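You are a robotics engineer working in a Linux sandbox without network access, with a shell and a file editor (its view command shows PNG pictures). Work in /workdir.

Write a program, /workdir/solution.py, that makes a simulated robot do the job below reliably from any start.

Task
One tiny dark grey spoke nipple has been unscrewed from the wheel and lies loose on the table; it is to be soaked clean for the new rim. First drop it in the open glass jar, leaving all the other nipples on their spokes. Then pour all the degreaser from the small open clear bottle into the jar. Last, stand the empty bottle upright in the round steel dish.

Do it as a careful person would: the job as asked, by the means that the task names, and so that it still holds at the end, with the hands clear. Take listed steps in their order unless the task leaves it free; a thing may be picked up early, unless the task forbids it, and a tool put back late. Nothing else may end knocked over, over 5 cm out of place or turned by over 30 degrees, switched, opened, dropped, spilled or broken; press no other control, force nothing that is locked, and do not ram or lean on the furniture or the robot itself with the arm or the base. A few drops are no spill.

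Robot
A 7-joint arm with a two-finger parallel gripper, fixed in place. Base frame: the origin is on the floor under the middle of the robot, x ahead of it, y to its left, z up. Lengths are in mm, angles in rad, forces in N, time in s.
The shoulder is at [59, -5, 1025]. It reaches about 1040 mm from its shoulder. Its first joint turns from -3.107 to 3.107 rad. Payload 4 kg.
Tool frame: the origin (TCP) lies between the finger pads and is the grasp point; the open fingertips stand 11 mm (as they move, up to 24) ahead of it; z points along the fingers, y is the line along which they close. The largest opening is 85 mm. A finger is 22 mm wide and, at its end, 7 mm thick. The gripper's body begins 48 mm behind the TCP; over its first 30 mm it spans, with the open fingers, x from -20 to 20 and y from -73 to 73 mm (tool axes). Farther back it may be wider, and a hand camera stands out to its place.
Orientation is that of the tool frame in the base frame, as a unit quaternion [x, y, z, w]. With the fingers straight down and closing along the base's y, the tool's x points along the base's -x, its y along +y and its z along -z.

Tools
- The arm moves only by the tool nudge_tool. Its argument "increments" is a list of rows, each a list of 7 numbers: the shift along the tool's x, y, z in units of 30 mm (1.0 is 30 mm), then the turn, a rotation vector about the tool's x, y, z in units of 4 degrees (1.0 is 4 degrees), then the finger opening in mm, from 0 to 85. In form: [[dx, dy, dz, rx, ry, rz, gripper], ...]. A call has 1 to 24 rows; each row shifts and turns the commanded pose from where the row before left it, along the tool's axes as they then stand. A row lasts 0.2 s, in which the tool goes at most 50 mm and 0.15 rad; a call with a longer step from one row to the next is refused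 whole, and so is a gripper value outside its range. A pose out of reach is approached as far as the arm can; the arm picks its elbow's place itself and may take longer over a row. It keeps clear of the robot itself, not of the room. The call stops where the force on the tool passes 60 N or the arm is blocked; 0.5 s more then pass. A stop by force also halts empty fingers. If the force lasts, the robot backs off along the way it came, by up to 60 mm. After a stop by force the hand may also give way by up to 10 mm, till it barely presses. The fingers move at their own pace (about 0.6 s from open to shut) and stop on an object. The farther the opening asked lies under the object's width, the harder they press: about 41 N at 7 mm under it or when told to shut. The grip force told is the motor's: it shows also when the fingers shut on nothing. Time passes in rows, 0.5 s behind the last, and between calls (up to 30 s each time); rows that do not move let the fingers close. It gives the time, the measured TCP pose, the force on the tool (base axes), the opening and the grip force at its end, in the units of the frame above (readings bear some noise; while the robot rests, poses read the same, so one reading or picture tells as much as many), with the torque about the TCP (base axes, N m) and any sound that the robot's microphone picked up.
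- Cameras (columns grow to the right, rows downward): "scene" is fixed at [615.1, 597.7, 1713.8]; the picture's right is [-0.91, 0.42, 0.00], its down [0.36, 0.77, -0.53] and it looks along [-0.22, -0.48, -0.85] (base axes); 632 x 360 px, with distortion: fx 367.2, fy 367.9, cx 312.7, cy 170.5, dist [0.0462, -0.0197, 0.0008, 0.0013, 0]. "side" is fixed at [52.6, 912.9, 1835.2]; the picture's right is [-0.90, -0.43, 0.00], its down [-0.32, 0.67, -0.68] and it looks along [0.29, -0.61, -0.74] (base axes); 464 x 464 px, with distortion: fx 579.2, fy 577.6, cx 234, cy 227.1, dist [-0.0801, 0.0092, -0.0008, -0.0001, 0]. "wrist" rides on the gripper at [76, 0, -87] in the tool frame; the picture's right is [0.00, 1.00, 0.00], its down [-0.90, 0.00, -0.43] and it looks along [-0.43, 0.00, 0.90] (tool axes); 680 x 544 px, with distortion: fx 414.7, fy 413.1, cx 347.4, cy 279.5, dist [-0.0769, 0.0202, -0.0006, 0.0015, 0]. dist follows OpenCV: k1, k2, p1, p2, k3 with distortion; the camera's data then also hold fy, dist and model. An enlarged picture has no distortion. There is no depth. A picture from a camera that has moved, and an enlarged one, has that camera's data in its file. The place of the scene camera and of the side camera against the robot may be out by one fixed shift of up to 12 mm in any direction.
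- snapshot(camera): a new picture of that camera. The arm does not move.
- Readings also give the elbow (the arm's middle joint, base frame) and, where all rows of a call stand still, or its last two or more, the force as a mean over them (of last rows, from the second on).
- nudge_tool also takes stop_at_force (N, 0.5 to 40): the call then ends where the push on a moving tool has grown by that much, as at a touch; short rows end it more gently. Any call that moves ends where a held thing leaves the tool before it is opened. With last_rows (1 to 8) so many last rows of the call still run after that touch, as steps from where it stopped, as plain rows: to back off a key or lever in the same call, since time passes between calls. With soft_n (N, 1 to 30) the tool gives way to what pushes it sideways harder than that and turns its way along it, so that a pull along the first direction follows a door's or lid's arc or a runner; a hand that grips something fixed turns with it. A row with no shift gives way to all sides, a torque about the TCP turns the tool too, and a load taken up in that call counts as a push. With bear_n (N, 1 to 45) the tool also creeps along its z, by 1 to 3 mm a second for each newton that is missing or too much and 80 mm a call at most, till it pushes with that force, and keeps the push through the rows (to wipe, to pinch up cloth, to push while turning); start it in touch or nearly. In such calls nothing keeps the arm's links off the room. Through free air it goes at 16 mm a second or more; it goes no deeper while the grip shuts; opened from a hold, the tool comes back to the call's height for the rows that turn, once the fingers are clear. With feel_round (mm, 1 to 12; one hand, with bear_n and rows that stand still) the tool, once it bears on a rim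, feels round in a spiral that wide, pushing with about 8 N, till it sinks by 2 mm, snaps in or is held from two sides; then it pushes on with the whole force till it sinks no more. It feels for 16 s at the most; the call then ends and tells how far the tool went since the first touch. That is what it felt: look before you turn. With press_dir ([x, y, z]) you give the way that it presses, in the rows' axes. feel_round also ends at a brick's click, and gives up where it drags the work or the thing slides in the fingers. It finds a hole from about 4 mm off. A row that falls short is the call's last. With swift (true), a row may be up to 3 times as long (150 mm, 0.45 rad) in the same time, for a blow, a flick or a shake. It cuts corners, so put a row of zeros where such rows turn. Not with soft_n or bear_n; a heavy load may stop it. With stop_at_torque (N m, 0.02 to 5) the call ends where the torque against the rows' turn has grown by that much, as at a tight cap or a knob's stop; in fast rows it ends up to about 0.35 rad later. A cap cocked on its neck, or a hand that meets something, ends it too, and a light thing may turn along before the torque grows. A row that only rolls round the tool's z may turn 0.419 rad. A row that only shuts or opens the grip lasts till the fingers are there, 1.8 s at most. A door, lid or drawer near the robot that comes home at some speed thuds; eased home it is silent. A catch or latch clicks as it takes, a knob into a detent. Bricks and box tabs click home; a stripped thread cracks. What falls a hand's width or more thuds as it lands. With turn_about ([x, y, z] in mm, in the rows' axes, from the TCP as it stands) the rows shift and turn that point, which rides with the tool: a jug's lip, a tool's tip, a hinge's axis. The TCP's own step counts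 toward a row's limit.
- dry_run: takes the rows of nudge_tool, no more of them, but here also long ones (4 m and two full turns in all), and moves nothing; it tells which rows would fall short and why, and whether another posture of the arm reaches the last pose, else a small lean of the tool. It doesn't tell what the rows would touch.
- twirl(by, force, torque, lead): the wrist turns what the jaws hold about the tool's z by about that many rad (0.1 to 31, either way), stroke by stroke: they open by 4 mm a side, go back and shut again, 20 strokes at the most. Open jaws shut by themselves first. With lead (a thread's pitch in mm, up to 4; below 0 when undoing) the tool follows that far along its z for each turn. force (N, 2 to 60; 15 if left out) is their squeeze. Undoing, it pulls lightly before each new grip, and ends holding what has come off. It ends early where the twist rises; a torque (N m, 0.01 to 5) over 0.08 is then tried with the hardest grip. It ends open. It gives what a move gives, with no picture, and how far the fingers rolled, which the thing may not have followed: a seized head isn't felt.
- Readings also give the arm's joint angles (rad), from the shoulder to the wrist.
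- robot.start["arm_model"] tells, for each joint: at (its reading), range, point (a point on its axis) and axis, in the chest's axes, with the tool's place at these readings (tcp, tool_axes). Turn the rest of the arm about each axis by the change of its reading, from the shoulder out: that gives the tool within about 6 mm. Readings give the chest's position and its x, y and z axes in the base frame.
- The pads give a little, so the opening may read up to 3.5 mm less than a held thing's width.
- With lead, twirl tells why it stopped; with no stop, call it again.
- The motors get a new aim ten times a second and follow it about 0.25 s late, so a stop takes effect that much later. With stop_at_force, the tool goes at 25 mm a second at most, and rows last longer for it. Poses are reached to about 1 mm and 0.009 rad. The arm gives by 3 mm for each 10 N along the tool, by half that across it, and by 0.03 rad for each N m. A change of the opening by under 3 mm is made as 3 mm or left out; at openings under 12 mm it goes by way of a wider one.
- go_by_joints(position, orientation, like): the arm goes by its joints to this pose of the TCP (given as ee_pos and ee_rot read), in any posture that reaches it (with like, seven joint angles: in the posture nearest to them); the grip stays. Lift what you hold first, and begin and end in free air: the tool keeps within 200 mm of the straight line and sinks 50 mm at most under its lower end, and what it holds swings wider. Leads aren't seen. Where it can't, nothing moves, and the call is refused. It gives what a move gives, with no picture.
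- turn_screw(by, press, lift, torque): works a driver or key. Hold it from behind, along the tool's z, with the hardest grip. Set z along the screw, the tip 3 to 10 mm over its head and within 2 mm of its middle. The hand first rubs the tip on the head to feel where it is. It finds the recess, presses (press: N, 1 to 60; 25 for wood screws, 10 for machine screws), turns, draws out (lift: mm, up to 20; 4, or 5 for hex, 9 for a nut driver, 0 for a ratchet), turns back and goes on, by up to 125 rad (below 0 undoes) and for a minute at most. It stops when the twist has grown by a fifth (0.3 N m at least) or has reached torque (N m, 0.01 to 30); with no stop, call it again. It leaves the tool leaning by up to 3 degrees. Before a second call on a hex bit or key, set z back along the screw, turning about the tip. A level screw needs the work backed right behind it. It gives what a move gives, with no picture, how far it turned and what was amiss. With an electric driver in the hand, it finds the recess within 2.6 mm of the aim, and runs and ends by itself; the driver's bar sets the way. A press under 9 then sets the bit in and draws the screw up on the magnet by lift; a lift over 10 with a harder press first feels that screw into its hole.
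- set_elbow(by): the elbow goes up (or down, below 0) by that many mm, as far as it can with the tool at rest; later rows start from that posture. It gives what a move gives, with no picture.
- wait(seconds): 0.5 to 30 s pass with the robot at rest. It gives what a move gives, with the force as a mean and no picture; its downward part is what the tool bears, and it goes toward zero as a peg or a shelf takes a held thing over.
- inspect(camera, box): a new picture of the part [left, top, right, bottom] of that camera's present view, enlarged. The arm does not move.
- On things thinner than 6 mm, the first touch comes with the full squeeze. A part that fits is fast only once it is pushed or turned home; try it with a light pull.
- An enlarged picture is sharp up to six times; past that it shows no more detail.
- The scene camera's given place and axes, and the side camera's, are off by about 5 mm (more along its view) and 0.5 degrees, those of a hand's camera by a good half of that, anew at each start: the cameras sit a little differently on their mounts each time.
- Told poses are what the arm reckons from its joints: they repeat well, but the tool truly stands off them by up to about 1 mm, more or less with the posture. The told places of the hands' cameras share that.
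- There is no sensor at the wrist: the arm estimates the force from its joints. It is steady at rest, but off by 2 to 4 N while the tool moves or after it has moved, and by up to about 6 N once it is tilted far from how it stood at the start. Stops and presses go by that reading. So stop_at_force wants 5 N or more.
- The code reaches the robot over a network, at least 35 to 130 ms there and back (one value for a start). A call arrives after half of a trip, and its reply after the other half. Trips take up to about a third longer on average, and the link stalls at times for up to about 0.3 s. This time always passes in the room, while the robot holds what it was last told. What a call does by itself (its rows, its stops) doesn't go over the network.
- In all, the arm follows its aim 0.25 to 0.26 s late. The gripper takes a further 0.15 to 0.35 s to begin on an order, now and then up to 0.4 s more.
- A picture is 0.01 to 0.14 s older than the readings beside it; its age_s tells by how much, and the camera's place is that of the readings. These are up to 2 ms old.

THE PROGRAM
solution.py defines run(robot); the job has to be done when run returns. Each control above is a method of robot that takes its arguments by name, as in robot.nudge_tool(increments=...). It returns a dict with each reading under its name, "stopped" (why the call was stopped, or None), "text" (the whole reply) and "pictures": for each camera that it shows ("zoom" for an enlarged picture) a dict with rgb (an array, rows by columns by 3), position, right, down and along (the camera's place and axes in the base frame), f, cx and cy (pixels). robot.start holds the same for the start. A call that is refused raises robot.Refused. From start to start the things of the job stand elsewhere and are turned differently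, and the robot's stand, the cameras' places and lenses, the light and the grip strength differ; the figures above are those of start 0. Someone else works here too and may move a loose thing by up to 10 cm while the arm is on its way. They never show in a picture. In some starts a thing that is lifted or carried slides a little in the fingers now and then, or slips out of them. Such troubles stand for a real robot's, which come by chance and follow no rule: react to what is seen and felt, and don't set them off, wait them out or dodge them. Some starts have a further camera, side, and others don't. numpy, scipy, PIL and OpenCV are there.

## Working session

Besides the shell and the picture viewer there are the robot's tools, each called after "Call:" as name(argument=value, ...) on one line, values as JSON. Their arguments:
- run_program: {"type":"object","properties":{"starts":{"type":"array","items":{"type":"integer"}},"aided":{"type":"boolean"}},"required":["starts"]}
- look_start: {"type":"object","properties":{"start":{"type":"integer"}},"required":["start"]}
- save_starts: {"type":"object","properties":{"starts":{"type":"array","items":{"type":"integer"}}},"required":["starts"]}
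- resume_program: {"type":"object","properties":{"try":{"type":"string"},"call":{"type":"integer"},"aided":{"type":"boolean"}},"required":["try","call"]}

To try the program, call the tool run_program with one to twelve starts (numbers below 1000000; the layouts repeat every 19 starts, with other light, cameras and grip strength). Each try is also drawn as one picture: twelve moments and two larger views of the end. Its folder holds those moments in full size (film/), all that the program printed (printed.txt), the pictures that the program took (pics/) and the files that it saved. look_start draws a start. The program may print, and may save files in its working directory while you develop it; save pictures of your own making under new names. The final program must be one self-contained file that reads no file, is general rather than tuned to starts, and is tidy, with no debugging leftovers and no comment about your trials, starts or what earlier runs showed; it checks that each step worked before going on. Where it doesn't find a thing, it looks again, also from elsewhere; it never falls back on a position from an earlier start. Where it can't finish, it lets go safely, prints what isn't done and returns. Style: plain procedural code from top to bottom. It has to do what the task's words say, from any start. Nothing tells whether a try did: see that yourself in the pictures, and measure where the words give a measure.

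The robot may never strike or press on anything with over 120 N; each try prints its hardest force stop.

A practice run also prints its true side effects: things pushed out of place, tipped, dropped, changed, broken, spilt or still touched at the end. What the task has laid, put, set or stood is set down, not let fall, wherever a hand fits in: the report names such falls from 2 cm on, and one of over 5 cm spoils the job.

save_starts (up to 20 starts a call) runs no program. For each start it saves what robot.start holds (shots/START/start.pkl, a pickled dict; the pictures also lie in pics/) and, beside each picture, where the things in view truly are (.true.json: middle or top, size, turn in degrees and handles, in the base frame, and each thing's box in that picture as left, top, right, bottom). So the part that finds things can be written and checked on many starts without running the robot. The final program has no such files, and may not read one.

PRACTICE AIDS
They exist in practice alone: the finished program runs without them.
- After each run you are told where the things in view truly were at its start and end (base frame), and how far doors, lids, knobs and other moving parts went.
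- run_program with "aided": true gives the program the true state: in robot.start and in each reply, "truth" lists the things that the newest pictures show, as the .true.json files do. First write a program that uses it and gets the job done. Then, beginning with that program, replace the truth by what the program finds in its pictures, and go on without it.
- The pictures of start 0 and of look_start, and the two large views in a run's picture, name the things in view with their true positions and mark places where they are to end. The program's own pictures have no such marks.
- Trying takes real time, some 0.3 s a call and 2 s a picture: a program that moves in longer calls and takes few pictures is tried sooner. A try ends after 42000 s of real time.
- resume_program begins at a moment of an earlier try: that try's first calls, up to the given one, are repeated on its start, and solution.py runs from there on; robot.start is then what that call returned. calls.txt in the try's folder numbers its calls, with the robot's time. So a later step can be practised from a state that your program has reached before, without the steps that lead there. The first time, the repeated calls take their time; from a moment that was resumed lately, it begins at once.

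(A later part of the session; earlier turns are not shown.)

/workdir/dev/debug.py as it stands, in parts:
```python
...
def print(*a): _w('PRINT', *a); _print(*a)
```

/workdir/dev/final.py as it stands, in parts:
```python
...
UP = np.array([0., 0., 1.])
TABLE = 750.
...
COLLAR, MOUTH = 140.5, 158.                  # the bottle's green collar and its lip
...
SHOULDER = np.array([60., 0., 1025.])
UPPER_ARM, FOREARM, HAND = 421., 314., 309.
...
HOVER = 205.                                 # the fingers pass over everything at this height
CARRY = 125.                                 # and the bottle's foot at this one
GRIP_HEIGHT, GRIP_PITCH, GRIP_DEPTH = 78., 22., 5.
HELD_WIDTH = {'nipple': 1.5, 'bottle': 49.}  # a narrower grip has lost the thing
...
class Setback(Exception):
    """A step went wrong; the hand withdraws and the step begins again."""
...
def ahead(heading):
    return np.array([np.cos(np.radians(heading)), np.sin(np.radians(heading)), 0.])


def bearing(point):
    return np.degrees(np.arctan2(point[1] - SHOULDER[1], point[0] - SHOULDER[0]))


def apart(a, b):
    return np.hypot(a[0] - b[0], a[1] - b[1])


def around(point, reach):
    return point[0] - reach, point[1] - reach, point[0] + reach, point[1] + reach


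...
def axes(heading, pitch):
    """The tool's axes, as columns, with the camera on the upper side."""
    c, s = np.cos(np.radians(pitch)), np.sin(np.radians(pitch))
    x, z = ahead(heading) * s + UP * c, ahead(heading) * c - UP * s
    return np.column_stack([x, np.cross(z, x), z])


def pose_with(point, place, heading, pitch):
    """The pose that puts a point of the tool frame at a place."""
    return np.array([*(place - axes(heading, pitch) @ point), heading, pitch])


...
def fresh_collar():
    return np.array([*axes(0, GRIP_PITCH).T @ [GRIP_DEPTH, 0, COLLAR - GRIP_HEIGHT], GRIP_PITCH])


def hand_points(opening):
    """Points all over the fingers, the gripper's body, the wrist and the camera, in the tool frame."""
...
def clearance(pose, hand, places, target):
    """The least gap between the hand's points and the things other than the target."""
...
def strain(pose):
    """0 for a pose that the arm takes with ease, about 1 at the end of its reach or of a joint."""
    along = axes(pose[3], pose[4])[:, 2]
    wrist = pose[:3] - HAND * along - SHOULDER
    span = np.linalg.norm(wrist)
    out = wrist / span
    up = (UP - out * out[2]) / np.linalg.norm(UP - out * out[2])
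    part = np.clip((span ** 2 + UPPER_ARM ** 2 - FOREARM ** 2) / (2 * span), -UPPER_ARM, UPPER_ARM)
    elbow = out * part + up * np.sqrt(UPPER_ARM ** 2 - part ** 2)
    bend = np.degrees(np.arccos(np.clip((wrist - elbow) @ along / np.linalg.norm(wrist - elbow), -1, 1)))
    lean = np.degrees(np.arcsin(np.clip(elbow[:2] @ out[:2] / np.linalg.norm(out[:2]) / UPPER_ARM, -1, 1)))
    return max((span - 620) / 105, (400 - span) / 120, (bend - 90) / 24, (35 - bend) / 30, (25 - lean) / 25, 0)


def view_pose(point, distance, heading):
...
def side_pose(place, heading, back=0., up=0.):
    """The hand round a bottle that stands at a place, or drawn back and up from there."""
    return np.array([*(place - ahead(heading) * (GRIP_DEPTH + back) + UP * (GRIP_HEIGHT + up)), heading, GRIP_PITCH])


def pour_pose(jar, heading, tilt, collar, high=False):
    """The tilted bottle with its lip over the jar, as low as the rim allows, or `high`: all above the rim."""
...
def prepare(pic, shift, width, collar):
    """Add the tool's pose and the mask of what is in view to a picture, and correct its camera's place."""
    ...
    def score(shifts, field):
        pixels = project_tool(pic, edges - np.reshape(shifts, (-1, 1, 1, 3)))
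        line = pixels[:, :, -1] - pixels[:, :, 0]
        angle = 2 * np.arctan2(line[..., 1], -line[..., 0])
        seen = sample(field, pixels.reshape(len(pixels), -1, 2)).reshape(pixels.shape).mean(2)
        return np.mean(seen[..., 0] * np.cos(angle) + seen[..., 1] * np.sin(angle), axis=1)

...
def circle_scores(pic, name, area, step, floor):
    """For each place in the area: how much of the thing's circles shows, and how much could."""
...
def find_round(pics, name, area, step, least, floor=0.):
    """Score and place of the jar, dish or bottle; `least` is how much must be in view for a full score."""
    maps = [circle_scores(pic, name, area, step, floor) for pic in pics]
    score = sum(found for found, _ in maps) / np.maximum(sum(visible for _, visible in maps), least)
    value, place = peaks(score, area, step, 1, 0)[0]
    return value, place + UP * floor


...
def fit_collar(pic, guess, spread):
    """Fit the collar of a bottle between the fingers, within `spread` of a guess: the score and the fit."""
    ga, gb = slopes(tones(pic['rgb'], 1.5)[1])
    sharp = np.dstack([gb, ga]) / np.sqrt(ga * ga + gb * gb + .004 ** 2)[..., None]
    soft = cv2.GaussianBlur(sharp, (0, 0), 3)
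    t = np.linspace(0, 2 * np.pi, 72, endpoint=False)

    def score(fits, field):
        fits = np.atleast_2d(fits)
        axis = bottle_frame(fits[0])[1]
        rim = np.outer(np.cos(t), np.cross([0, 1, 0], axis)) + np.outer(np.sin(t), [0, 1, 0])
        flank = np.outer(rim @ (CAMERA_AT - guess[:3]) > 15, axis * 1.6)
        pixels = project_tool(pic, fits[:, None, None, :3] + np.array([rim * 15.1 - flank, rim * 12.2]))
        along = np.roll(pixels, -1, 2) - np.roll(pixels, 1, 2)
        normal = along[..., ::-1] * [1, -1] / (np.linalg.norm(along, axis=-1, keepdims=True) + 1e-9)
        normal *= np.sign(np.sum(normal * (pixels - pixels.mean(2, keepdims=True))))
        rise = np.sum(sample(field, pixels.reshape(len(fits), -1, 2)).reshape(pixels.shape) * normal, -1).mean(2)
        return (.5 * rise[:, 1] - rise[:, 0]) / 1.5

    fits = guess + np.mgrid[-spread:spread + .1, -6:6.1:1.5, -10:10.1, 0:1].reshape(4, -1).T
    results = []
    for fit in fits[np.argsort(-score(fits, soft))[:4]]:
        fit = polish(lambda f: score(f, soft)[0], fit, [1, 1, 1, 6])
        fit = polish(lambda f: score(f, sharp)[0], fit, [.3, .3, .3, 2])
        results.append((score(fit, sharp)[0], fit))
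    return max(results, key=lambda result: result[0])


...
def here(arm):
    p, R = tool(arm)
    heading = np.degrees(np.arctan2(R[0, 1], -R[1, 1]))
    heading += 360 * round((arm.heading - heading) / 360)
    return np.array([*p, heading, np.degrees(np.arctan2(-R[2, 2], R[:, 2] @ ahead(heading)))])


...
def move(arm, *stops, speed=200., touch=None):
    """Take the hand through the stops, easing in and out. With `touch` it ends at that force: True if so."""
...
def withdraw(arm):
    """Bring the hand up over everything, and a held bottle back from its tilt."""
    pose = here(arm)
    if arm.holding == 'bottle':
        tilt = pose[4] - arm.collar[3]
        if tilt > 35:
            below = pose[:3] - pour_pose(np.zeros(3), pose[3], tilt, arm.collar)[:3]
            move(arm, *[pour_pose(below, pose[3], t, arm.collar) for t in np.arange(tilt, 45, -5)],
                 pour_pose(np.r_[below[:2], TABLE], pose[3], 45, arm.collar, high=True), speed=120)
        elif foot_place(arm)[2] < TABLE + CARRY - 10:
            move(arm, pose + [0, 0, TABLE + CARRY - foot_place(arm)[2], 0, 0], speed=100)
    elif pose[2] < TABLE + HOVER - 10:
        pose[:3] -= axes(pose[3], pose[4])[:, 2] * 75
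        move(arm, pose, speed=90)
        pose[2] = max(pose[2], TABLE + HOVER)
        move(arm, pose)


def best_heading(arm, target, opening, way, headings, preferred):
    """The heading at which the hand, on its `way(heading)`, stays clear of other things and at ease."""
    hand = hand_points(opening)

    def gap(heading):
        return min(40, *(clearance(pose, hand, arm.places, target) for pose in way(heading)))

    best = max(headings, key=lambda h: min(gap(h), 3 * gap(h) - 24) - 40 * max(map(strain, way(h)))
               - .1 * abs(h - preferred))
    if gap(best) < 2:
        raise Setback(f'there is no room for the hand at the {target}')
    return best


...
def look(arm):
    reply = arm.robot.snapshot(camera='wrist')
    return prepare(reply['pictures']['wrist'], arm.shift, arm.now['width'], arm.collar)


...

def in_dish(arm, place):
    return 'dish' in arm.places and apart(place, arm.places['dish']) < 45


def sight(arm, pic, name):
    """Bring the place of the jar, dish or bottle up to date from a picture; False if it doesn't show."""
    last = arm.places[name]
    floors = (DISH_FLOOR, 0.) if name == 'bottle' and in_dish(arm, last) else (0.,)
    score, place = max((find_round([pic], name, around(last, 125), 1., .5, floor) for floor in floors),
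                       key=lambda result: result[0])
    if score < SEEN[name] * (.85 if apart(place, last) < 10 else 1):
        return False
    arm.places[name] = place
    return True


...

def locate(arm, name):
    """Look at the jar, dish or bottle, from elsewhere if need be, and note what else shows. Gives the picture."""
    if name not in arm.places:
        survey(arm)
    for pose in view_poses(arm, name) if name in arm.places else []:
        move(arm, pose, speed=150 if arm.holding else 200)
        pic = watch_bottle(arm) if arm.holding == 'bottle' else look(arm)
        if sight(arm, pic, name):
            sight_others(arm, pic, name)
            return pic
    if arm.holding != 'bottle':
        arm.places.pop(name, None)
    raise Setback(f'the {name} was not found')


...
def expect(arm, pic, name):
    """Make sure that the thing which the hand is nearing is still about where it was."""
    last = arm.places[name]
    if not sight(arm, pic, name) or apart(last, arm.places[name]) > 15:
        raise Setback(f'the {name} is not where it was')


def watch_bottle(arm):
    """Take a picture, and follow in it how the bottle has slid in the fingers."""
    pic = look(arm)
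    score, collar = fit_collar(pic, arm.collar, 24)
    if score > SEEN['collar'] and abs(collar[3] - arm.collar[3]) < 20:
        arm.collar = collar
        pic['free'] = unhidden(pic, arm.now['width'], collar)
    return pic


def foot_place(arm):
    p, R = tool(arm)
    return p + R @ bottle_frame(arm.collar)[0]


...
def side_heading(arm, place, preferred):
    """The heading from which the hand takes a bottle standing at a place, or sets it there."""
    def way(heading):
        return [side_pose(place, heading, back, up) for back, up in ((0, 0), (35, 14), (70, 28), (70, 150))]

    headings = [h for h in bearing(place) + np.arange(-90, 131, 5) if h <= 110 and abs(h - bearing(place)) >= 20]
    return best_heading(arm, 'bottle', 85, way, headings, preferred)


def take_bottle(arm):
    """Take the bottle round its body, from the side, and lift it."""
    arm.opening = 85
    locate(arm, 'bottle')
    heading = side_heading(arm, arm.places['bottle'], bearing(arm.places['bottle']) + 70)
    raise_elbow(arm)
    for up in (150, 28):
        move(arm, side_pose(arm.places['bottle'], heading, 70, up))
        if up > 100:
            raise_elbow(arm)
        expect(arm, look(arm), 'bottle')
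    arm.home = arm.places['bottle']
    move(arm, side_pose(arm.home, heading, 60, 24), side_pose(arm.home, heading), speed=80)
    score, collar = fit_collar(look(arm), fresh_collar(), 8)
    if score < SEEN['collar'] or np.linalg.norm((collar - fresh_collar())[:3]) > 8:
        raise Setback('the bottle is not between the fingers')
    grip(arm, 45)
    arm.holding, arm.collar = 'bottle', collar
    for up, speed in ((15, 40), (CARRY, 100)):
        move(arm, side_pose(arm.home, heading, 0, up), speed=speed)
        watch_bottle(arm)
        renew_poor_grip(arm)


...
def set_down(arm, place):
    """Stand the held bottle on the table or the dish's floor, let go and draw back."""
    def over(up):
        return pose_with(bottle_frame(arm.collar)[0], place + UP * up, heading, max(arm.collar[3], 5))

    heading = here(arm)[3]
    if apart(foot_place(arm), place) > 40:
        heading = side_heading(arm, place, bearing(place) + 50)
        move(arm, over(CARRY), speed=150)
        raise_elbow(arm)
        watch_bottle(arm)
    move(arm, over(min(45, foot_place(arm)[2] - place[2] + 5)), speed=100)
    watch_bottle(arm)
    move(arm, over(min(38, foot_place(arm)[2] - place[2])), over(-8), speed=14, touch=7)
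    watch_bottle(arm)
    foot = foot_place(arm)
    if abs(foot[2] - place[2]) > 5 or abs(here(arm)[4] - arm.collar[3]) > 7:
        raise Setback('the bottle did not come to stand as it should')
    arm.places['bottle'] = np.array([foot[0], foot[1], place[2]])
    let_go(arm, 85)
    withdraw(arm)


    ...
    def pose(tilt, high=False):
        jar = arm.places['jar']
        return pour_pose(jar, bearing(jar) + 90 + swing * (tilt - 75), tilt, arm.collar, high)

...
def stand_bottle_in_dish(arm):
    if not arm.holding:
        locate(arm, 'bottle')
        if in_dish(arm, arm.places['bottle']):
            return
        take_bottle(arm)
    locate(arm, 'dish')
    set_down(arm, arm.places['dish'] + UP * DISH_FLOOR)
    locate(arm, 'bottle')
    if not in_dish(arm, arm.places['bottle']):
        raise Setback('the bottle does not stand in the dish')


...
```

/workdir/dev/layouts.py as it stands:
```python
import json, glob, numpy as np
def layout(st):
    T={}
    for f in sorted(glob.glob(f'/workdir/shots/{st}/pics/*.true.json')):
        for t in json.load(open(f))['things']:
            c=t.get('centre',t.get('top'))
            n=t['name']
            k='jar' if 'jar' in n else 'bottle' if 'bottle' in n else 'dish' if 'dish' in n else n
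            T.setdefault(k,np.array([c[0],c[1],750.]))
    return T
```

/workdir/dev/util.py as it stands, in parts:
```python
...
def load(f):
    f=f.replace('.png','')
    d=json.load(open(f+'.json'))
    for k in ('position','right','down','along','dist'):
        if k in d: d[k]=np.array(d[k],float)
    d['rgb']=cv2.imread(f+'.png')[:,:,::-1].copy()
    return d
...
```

```bash
cd /workdir && python3 - <<'EOF'
s = open('dev/final.py').read()
def rep(a, b, n=1):
    global s
    assert s.count(a) == n, (a, s.count(a))
    s = s.replace(a, b)
rep("""    fits = guess + np.mgrid[-spread:spread + .1, -6:6.1:1.5, -10:10.1, 0:1].reshape(4, -1).T
""", """    fits = guess + np.mgrid[-spread:spread + .1:1.5, -6:6.1:1.5, -spread:spread + .1:1.5, 0:1].reshape(4, -1).T
""")
rep("for fit in fits[np.argsort(-score(fits, soft))[:4]]:", "for fit in fits[np.argsort(-score(fits, soft))[:5]]:")
open('dev/final.py','w').write(s)
EOF
cat > /tmp/t3.py <<'EOF'
import sys,glob,pickle,re,time,numpy as np
sys.path.insert(0,'/workdir/dev')
import final as F, d2
np.set_printoptions(suppress=True,precision=2,linewidth=170)
p=d2.pic('012_start21',39); t=time.time(); print(p['L']['collar'],F.fit_collar(p,p['L']['collar'],27),time.time()-t)
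rng=np.random.default_rng(0)
for run in sorted(glob.glob('/workdir/runs/01[12]_*')):
    L=pickle.load(open(run+'/log2.pkl','rb')); bad=[];n=0
    for k,l in enumerate(L,1):
        if l['collar'] is None or k%2: continue
        p=d2.pic(run.split('/')[-1],k); s0,c0=F.fit_collar(p,l['collar'],27)
        g=c0+np.r_[rng.uniform(-22,22),rng.uniform(-2,2),rng.uniform(-22,22),rng.uniform(-10,10)]
        s,c=F.fit_collar(p,g,27); n+=1
        if np.linalg.norm((c-c0)[:3])>2.5 or abs(c[3]-c0[3])>4 or np.linalg.norm((c0-l['collar'])[:3])>4: bad.append((k,round(s0,2),np.round(c0-l['collar']).tolist(),round(s,2),np.round(c-c0).tolist()))
    print(run[-8:],n,bad)
EOF
python3 /tmp/t3.py
```

```text
[ 58.16   0.32 -16.83  25.45] (np.float64(0.9057122993306601), array([ 52.55,   0.08, -34.21,  26.58])) 0.607421875
1_start4 7 []
1_start7 7 [(26, np.float64(0.95), [-1.0, -1.0, 4.0, 2.0], np.float64(0.95), [0.0, 0.0, -0.0, -0.0])]
1_start9 7 []
_start19 7 []
_start20 9 [(46, np.float64(0.87), [-8.0, -0.0, -1.0, 5.0], np.float64(0.86), [-0.0, -0.0, -0.0, -0.0])]
_start21 7 []
_start22 7 [(36, np.float64(0.89), [-12.0, 0.0, -8.0, 4.0], np.float64(0.89), [-0.0, -0.0, 0.0, 0.0])]
_start24 7 []
_start25 7 []
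_start27 7 [(26, np.float64(0.98), [-2.0, 0.0, 4.0, 2.0], np.float64(0.98), [0.0, 0.0, 0.0, 0.0])]
_start29 7 []
```

```bash
cd /workdir && cat > /tmp/t4.py <<'EOF'
import sys,glob,pickle,re,time,numpy as np
sys.path.insert(0,'/workdir/dev')
import final as F, d2
np.set_printoptions(suppress=True,precision=2,linewidth=170)
p0=d2.pic('012_start21',30)
def synth(pose,collar):
    R=F.axes(pose[3],pose[4]); c,s=np.cos(np.radians(F.CAMERA_LEAN)),np.sin(np.radians(F.CAMERA_LEAN))
    p=dict(p0); p['position']=pose[:3]+R@F.CAMERA_AT; p['right']=R[:,1]; p['along']=R@[-s,0,c]; p['down']=R@[-c,0,-s]
    return F.prepare(p,np.zeros(3),55.5,collar)
def vis(p,jar):
    return F.circle_scores(p,'jar',F.around(jar,.5),1.,0)[1][0,0]
jar=np.array([550,100,750.])
for depth in (5,0):
  F.GRIP_DEPTH=depth
  for sl in ([0,0,0,0],[0,0,3,1],[-15,0,0,0],[15,0,0,0],[0,0,-12,0],[0,0,15,0],[10,0,-10,0],[10,0,10,0],[0,0,-8,8],[0,0,8,-8]):
    c=F.fresh_collar()+sl
    a=F.pour_pose(jar,100,45,c,True); a[:3]-=80*F.axes(100,0)[:,1]
    print(depth,sl,'%.2f'%vis(synth(a,c),jar),np.array([vis(synth(F.pour_pose(jar,100,t,c),c),jar) for t in (45,60,75,90,105)]))
EOF
python3 /tmp/t4.py
```

```text
5 [0, 0, 0, 0] 0.66 [0.51 0.4  0.28 0.23 0.22]
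5 [0, 0, 3, 1] 0.68 [0.57 0.4  0.28 0.23 0.22]
5 [-15, 0, 0, 0] 0.80 [0.69 0.55 0.42 0.38 0.39]
5 [15, 0, 0, 0] 0.61 [0.22 0.22 0.17 0.1  0.09]
5 [0, 0, -12, 0] 0.60 [0.36 0.34 0.22 0.19 0.19]
5 [0, 0, 15, 0] 0.73 [0.59 0.45 0.32 0.26 0.25]
5 [10, 0, -10, 0] 0.59 [0.16 0.24 0.17 0.1  0.1 ]
5 [10, 0, 10, 0] 0.68 [0.31 0.31 0.24 0.16 0.16]
5 [0, 0, -8, 8] 0.69 [0.47 0.25 0.19 0.16 0.18]
5 [0, 0, 8, -8] 0.67 [0.3  0.5  0.37 0.29 0.29]
0 [0, 0, 0, 0] 0.64 [0.54 0.41 0.27 0.23 0.23]
0 [0, 0, 3, 1] 0.66 [0.59 0.4  0.27 0.23 0.23]
0 [-15, 0, 0, 0] 0.82 [0.69 0.55 0.43 0.41 0.41]
0 [15, 0, 0, 0] 0.61 [0.19 0.22 0.17 0.1  0.09]
0 [0, 0, -12, 0] 0.58 [0.34 0.32 0.21 0.2  0.19]
0 [0, 0, 15, 0] 0.72 [0.61 0.47 0.32 0.27 0.26]
0 [10, 0, -10, 0] 0.57 [0.13 0.25 0.16 0.1  0.1 ]
0 [10, 0, 10, 0] 0.67 [0.3  0.32 0.24 0.17 0.16]
0 [0, 0, -8, 8] 0.70 [0.37 0.24 0.2  0.17 0.2 ]
0 [0, 0, 8, -8] 0.67 [0.3  0.52 0.37 0.3  0.29]
```

```bash
cd /workdir && cat > /tmp/t5.py <<'EOF'
import sys,glob,pickle,re,time,numpy as np,cv2
sys.path.insert(0,'/workdir/dev')
import final as F, d2
from layouts import layout
np.set_printoptions(suppress=True,precision=2,linewidth=170)
for run in sorted(glob.glob('/workdir/runs/01[12]_*')):
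    st=int(run.split('start')[1]); T=layout(st%19)
    L=open(run+'/dbg.txt').read().splitlines()
    i=[k for k,l in enumerate(L) if 'bottle_tint' in l][0]
    n=[int(l.split()[1]) for l in L[:i] if l.startswith(' pic')][-1]
    out=[]
    for k in range(n,n+5):
        p=d2.pic(run.split('/')[-1],k)
        f,v=F.circle_scores(p,'jar',F.around(T['jar'],60),1.,0)
        sc=f/np.maximum(v,.12); a,b=np.mgrid[-60:60,-60:60]; r=np.hypot(a,b)
        out.append('%.2f/%.2f/%.2f'%(sc[r<7].max(),sc[(r>12)&(r<20)].max(),sc[r>=20].max()))
    print(st,'  '.join(out))
EOF
python3 /tmp/t5.py
```

```text
4 0.84/0.60/0.34  0.85/0.53/0.34  0.84/0.43/0.26  0.66/0.41/0.33  0.76/0.34/0.25
7 0.80/0.47/0.24  0.86/0.49/0.29  0.88/0.41/0.31  0.74/0.35/0.22  0.83/0.42/0.21
9 0.88/0.59/0.32  0.84/0.58/0.35  0.83/0.50/0.33  0.76/0.36/0.32  0.85/0.44/0.20
19 0.86/0.46/0.25  0.85/0.60/0.31  0.85/0.47/0.32  0.78/0.36/0.25  0.85/0.42/0.26
20 0.85/0.49/0.28  0.81/0.55/0.35  0.83/0.44/0.35  0.78/0.45/0.39  0.84/0.48/0.29
21 0.78/0.42/0.26  0.82/0.48/0.23  0.79/0.35/0.24  0.75/0.33/0.19  0.85/0.39/0.28
22 0.87/0.48/0.28  0.85/0.60/0.35  0.86/0.42/0.29  0.74/0.36/0.26  0.81/0.39/0.25
24 0.86/0.61/0.32  0.84/0.53/0.31  0.85/0.40/0.26  0.78/0.38/0.25  0.88/0.43/0.21
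25 0.85/0.54/0.28  0.84/0.54/0.34  0.85/0.43/0.33  0.76/0.40/0.40  0.82/0.47/0.21
27 0.86/0.53/0.37  0.85/0.57/0.38  0.85/0.49/0.33  0.73/0.46/0.36  0.77/0.42/0.24
29 0.85/0.57/0.28  0.85/0.59/0.37  0.87/0.43/0.32  0.77/0.36/0.32  0.83/0.41/0.24
```

```bash
cd /workdir && python3 - <<'EOF'
s = open('dev/final.py').read()
def rep(a, b, n=1):
    global s
    assert s.count(a) == n, (a, s.count(a))
    s = s.replace(a, b)
rep("GRIP_HEIGHT, GRIP_PITCH, GRIP_DEPTH = 78., 22., 5.", "GRIP_HEIGHT, GRIP_PITCH = 78., 22.")
rep("@ [GRIP_DEPTH, 0, COLLAR - GRIP_HEIGHT], GRIP_PITCH])", "@ UP * (COLLAR - GRIP_HEIGHT), GRIP_PITCH])")
rep("ahead(heading) * (GRIP_DEPTH + back)", "ahead(heading) * back")
rep("""    along = axes(pose[3], pose[4])[:, 2]
    wrist = pose[:3] - HAND * along - SHOULDER
""", """    R = axes(pose[3], pose[4])
    wrist = pose[:3] - HAND * R[:, 2] - SHOULDER
""")
rep("""    bend = np.degrees(np.arccos(np.clip((wrist - elbow) @ along / np.linalg.norm(wrist - elbow), -1, 1)))
""", """    x, y, z = (wrist - elbow) @ R
    bend, roll = np.degrees([np.arctan2(np.hypot(x, y), z), np.arctan2(abs(y), x)])
""")
rep("""    return max((span - 620) / 105, (400 - span) / 120, (bend - 90) / 24, (35 - bend) / 30, (25 - lean) / 25, 0)
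""", """    return max((span - 620) / 105, (400 - span) / 120, (bend - 90) / 24, (35 - bend) / 30,
               (roll - 150) / 25, (25 - lean) / 25, 0)
""")
rep("return min(40, *(clearance(", "return min(30, *(clearance(")
rep("""    headings = [h for h in bearing(place) + np.arange(-90, 131, 5) if h <= 110 and abs(h - bearing(place)) >= 20]
    return best_heading(arm, 'bottle', 85, way, headings, preferred)
""", """    return best_heading(arm, 'bottle', 85, way, np.arange(bearing(place) + 10, 121, 5), preferred)
""")
rep('''    """The heading from which the hand takes a bottle standing at a place, or sets it there."""''',
    '''    """The heading at which the hand takes a bottle at a place, or sets it there: always to the left, as it pours."""''')
rep("score, collar = fit_collar(pic, arm.collar, 24)", "score, collar = fit_collar(pic, arm.collar, 27)")
rep("fit_collar(look(arm), fresh_collar(), 8)", "fit_collar(look(arm), fresh_collar(), 9)")
rep("""    pic = watch_bottle(arm)
    expect(arm, pic, 'jar')
    if arm.full_tint is None:
""", """    pic = watch_pour(arm)
    if arm.full_tint is None:
""")
rep("""            pic = watch_bottle(arm)
            if find_round([pic], 'jar', around(arm.places['jar'], 6), 1., .15)[0] < .42:
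                raise Setback('the jar is not under the lip')
""", """            watch_pour(arm)
""")
rep('''def foot_place(arm):''', '''def watch_pour(arm):
    """Take a picture of the tilted bottle, and make sure that the jar's rim shows beside its neck."""
    pic = watch_bottle(arm)
    if find_round([pic], 'jar', around(arm.places['jar'], 7), 1., .12)[0] < .48:
        raise Setback('the jar is not under the lip')
    return pic


def foot_place(arm):''')
rep("""        if name not in arm.places:
            locate(arm, name)
""", """        locate(arm, name)
""")
open('dev/final.py','w').write(s)
EOF
cat > /tmp/t6.py <<'EOF'
import sys, json, glob, numpy as np
sys.path.insert(0,'/workdir/dev')
import final as F
from layouts import layout
from types import SimpleNamespace
np.set_printoptions(suppress=True,precision=2,linewidth=170)
def info(arm,place,pref):
    h=F.side_heading(arm,place,F.bearing(place)+pref)
    way=[F.side_pose(place,h,b,u) for b,u in ((0,0),(35,14),(70,28),(70,150))]
    return h,h-F.bearing(place),min(F.clearance(p,F.hand_points(85),arm.places,'bottle') for p in way),max(map(F.strain,way))
for st in range(19):
    T=layout(st); arm=SimpleNamespace(places=T)
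    print(st,np.array(info(arm,T['bottle'],70)),np.array(info(arm,T['dish']+F.UP*14,50)))
rng=np.random.default_rng(0); res=[]
for i in range(400):
    T=layout(i%19); k=['jar','bottle','dish'][rng.integers(3)]
    T[k]=T[k]+F.ahead(rng.uniform(0,360))*rng.uniform(50,100)
    if F.apart(T['jar'],T['bottle'])<95 or F.apart(T['jar'],T['dish'])<140 or T[k][0]<380: continue
    arm=SimpleNamespace(places=T)
    for w,(pl,pref) in enumerate(((T['bottle'],70),(T['dish']+F.UP*14,50))):
        try: r=info(arm,pl,pref)
        except F.Setback: r=(0,0,-1,0)
        if r[2]<8 or r[3]>.8: print(i%19,k,w,{n:T[n][:2].astype(int).tolist() for n in ('jar','bottle','dish')},np.array(r))
EOF
python3 /tmp/t6.py
```

```text
0 [ 52.81  75.   248.3    0.23] [112.53  70.    30.68   0.  ]
1 [ 67.06  70.   168.25   0.  ] [116.45  70.    31.56   0.  ]
2 [ 51.99  80.   288.68   0.29] [98.33 50.   31.56  0.  ]
3 [38.95 65.   94.54  0.  ] [101.48  50.    31.56   0.  ]
4 [ 51.68  85.   150.56   0.35] [116.21  80.    31.56   0.31]
5 [ 54.37  70.   185.7    0.  ] [105.27  60.    31.56   0.  ]
6 [ 53.83  85.   335.86   0.34] [94.18 40.   31.56  0.  ]
7 [74.09 75.   55.98  0.18] [105.55  50.    31.56   0.  ]
8 [ 45.64  80.   149.56   0.24] [99.92 50.   31.56  0.  ]
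9 [ 64.31  75.   123.82   0.07] [82.25 55.   31.56  0.  ]
10 [67.2  80.   93.82  0.3 ] [92.94 50.   31.56  0.  ]
11 [52.71 70.   78.63  0.09] [93.79 50.   31.56  0.  ]
12 [80.21 80.    9.07  0.29] [90.47 50.   31.56  0.  ]
13 [80.57 75.   20.98  0.16] [93.62 50.   31.56  0.  ]
14 [68.03 70.   90.28  0.  ] [97.95 50.   31.56  0.  ]
15 [75.86 85.   59.13  0.34] [107.14  65.    31.56   0.  ]
16 [ 42.55  70.   166.06   0.01] [89.9  50.   31.56  0.  ]
17 [ 40.92  70.   278.99   0.  ] [95.06 50.   31.56  0.  ]
18 [79.96 70.   59.55  0.  ] [102.87  50.    31.56   0.  ]
4 jar 1 {'jar': [483, 49], 'bottle': [422, -238], 'dish': [422, 265]} [76.21 40.   29.11  0.95]
9 jar 1 {'jar': [678, 159], 'bottle': [579, -98], 'dish': [623, 290]} [ 0  0 -1  0]
13 bottle 0 {'jar': [696, -6], 'bottle': [596, 3], 'dish': [528, 446]} [25.36 25.   11.84  1.11]
18 bottle 0 {'jar': [494, 98], 'bottle': [588, 122], 'dish': [481, 556]} [ 0  0 -1  0]
0 jar 1 {'jar': [555, 234], 'bottle': [516, -186], 'dish': [519, 421]} [72.53 30.   14.76  0.92]
1 jar 1 {'jar': [532, 284], 'bottle': [625, -29], 'dish': [484, 446]} [ 0  0 -1  0]
3 jar 0 {'jar': [566, -188], 'bottle': [643, -285], 'dish': [466, 510]} [43.95 70.    7.25  0.08]
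12 bottle 0 {'jar': [506, 51], 'bottle': [620, 83], 'dish': [584, 447]} [ 0  0 -1  0]
13 jar 0 {'jar': [649, -76], 'bottle': [562, 49], 'dish': [528, 446]} [40.57 35.   31.63  0.94]
13 bottle 0 {'jar': [696, -6], 'bottle': [585, -2], 'dish': [528, 446]} [69.76 70.    4.85  0.17]
9 dish 1 {'jar': [690, 67], 'bottle': [579, -98], 'dish': [653, 203]} [ 0  0 -1  0]
```

```bash
cd /workdir && python3 - <<'EOF'
s = open('dev/final.py').read()
def rep(a, b, n=1):
    global s
    assert s.count(a) == n, (a, s.count(a))
    s = s.replace(a, b)
rep("""        pose[:3] -= axes(pose[3], pose[4])[:, 2] * 75
        move(arm, pose, speed=90)
        pose[2] = max(pose[2], TABLE + HOVER)
        move(arm, pose)
""", """        try:
            move(arm, pose_with(UP * 75, pose[:3], pose[3], pose[4]), speed=90)
        finally:
            if here(arm)[2] < TABLE + HOVER - 10:
                move(arm, np.r_[here(arm)[:2], TABLE + HOVER, pose[3:]])
""")
rep("if gap(best) < 2:", "if gap(best) < 0:")
rep("""    if abs(foot[2] - place[2]) > 5 or abs(here(arm)[4] - arm.collar[3]) > 7:
""", """    if abs(foot[2] - place[2]) > 5 or apart(foot, place) > 14 or abs(here(arm)[4] - arm.collar[3]) > 7:
""")
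rep("""def in_dish(arm, place):
    return 'dish' in arm.places and apart(place, arm.places['dish']) < 45
""", """def in_dish(arm, place, reach):
    return 'dish' in arm.places and apart(place, arm.places['dish']) < reach
""")
rep("name == 'bottle' and in_dish(arm, last) else", "name == 'bottle' and in_dish(arm, last, 60) else")
rep("in_dish(arm, arm.places['bottle'])", "in_dish(arm, arm.places['bottle'], 32)", 2)
open('dev/final.py','w').write(s)
EOF
cat dev/final.py dev/debug.py > solution.py; python3 -c "import solution"
```

```text
(no output)
```

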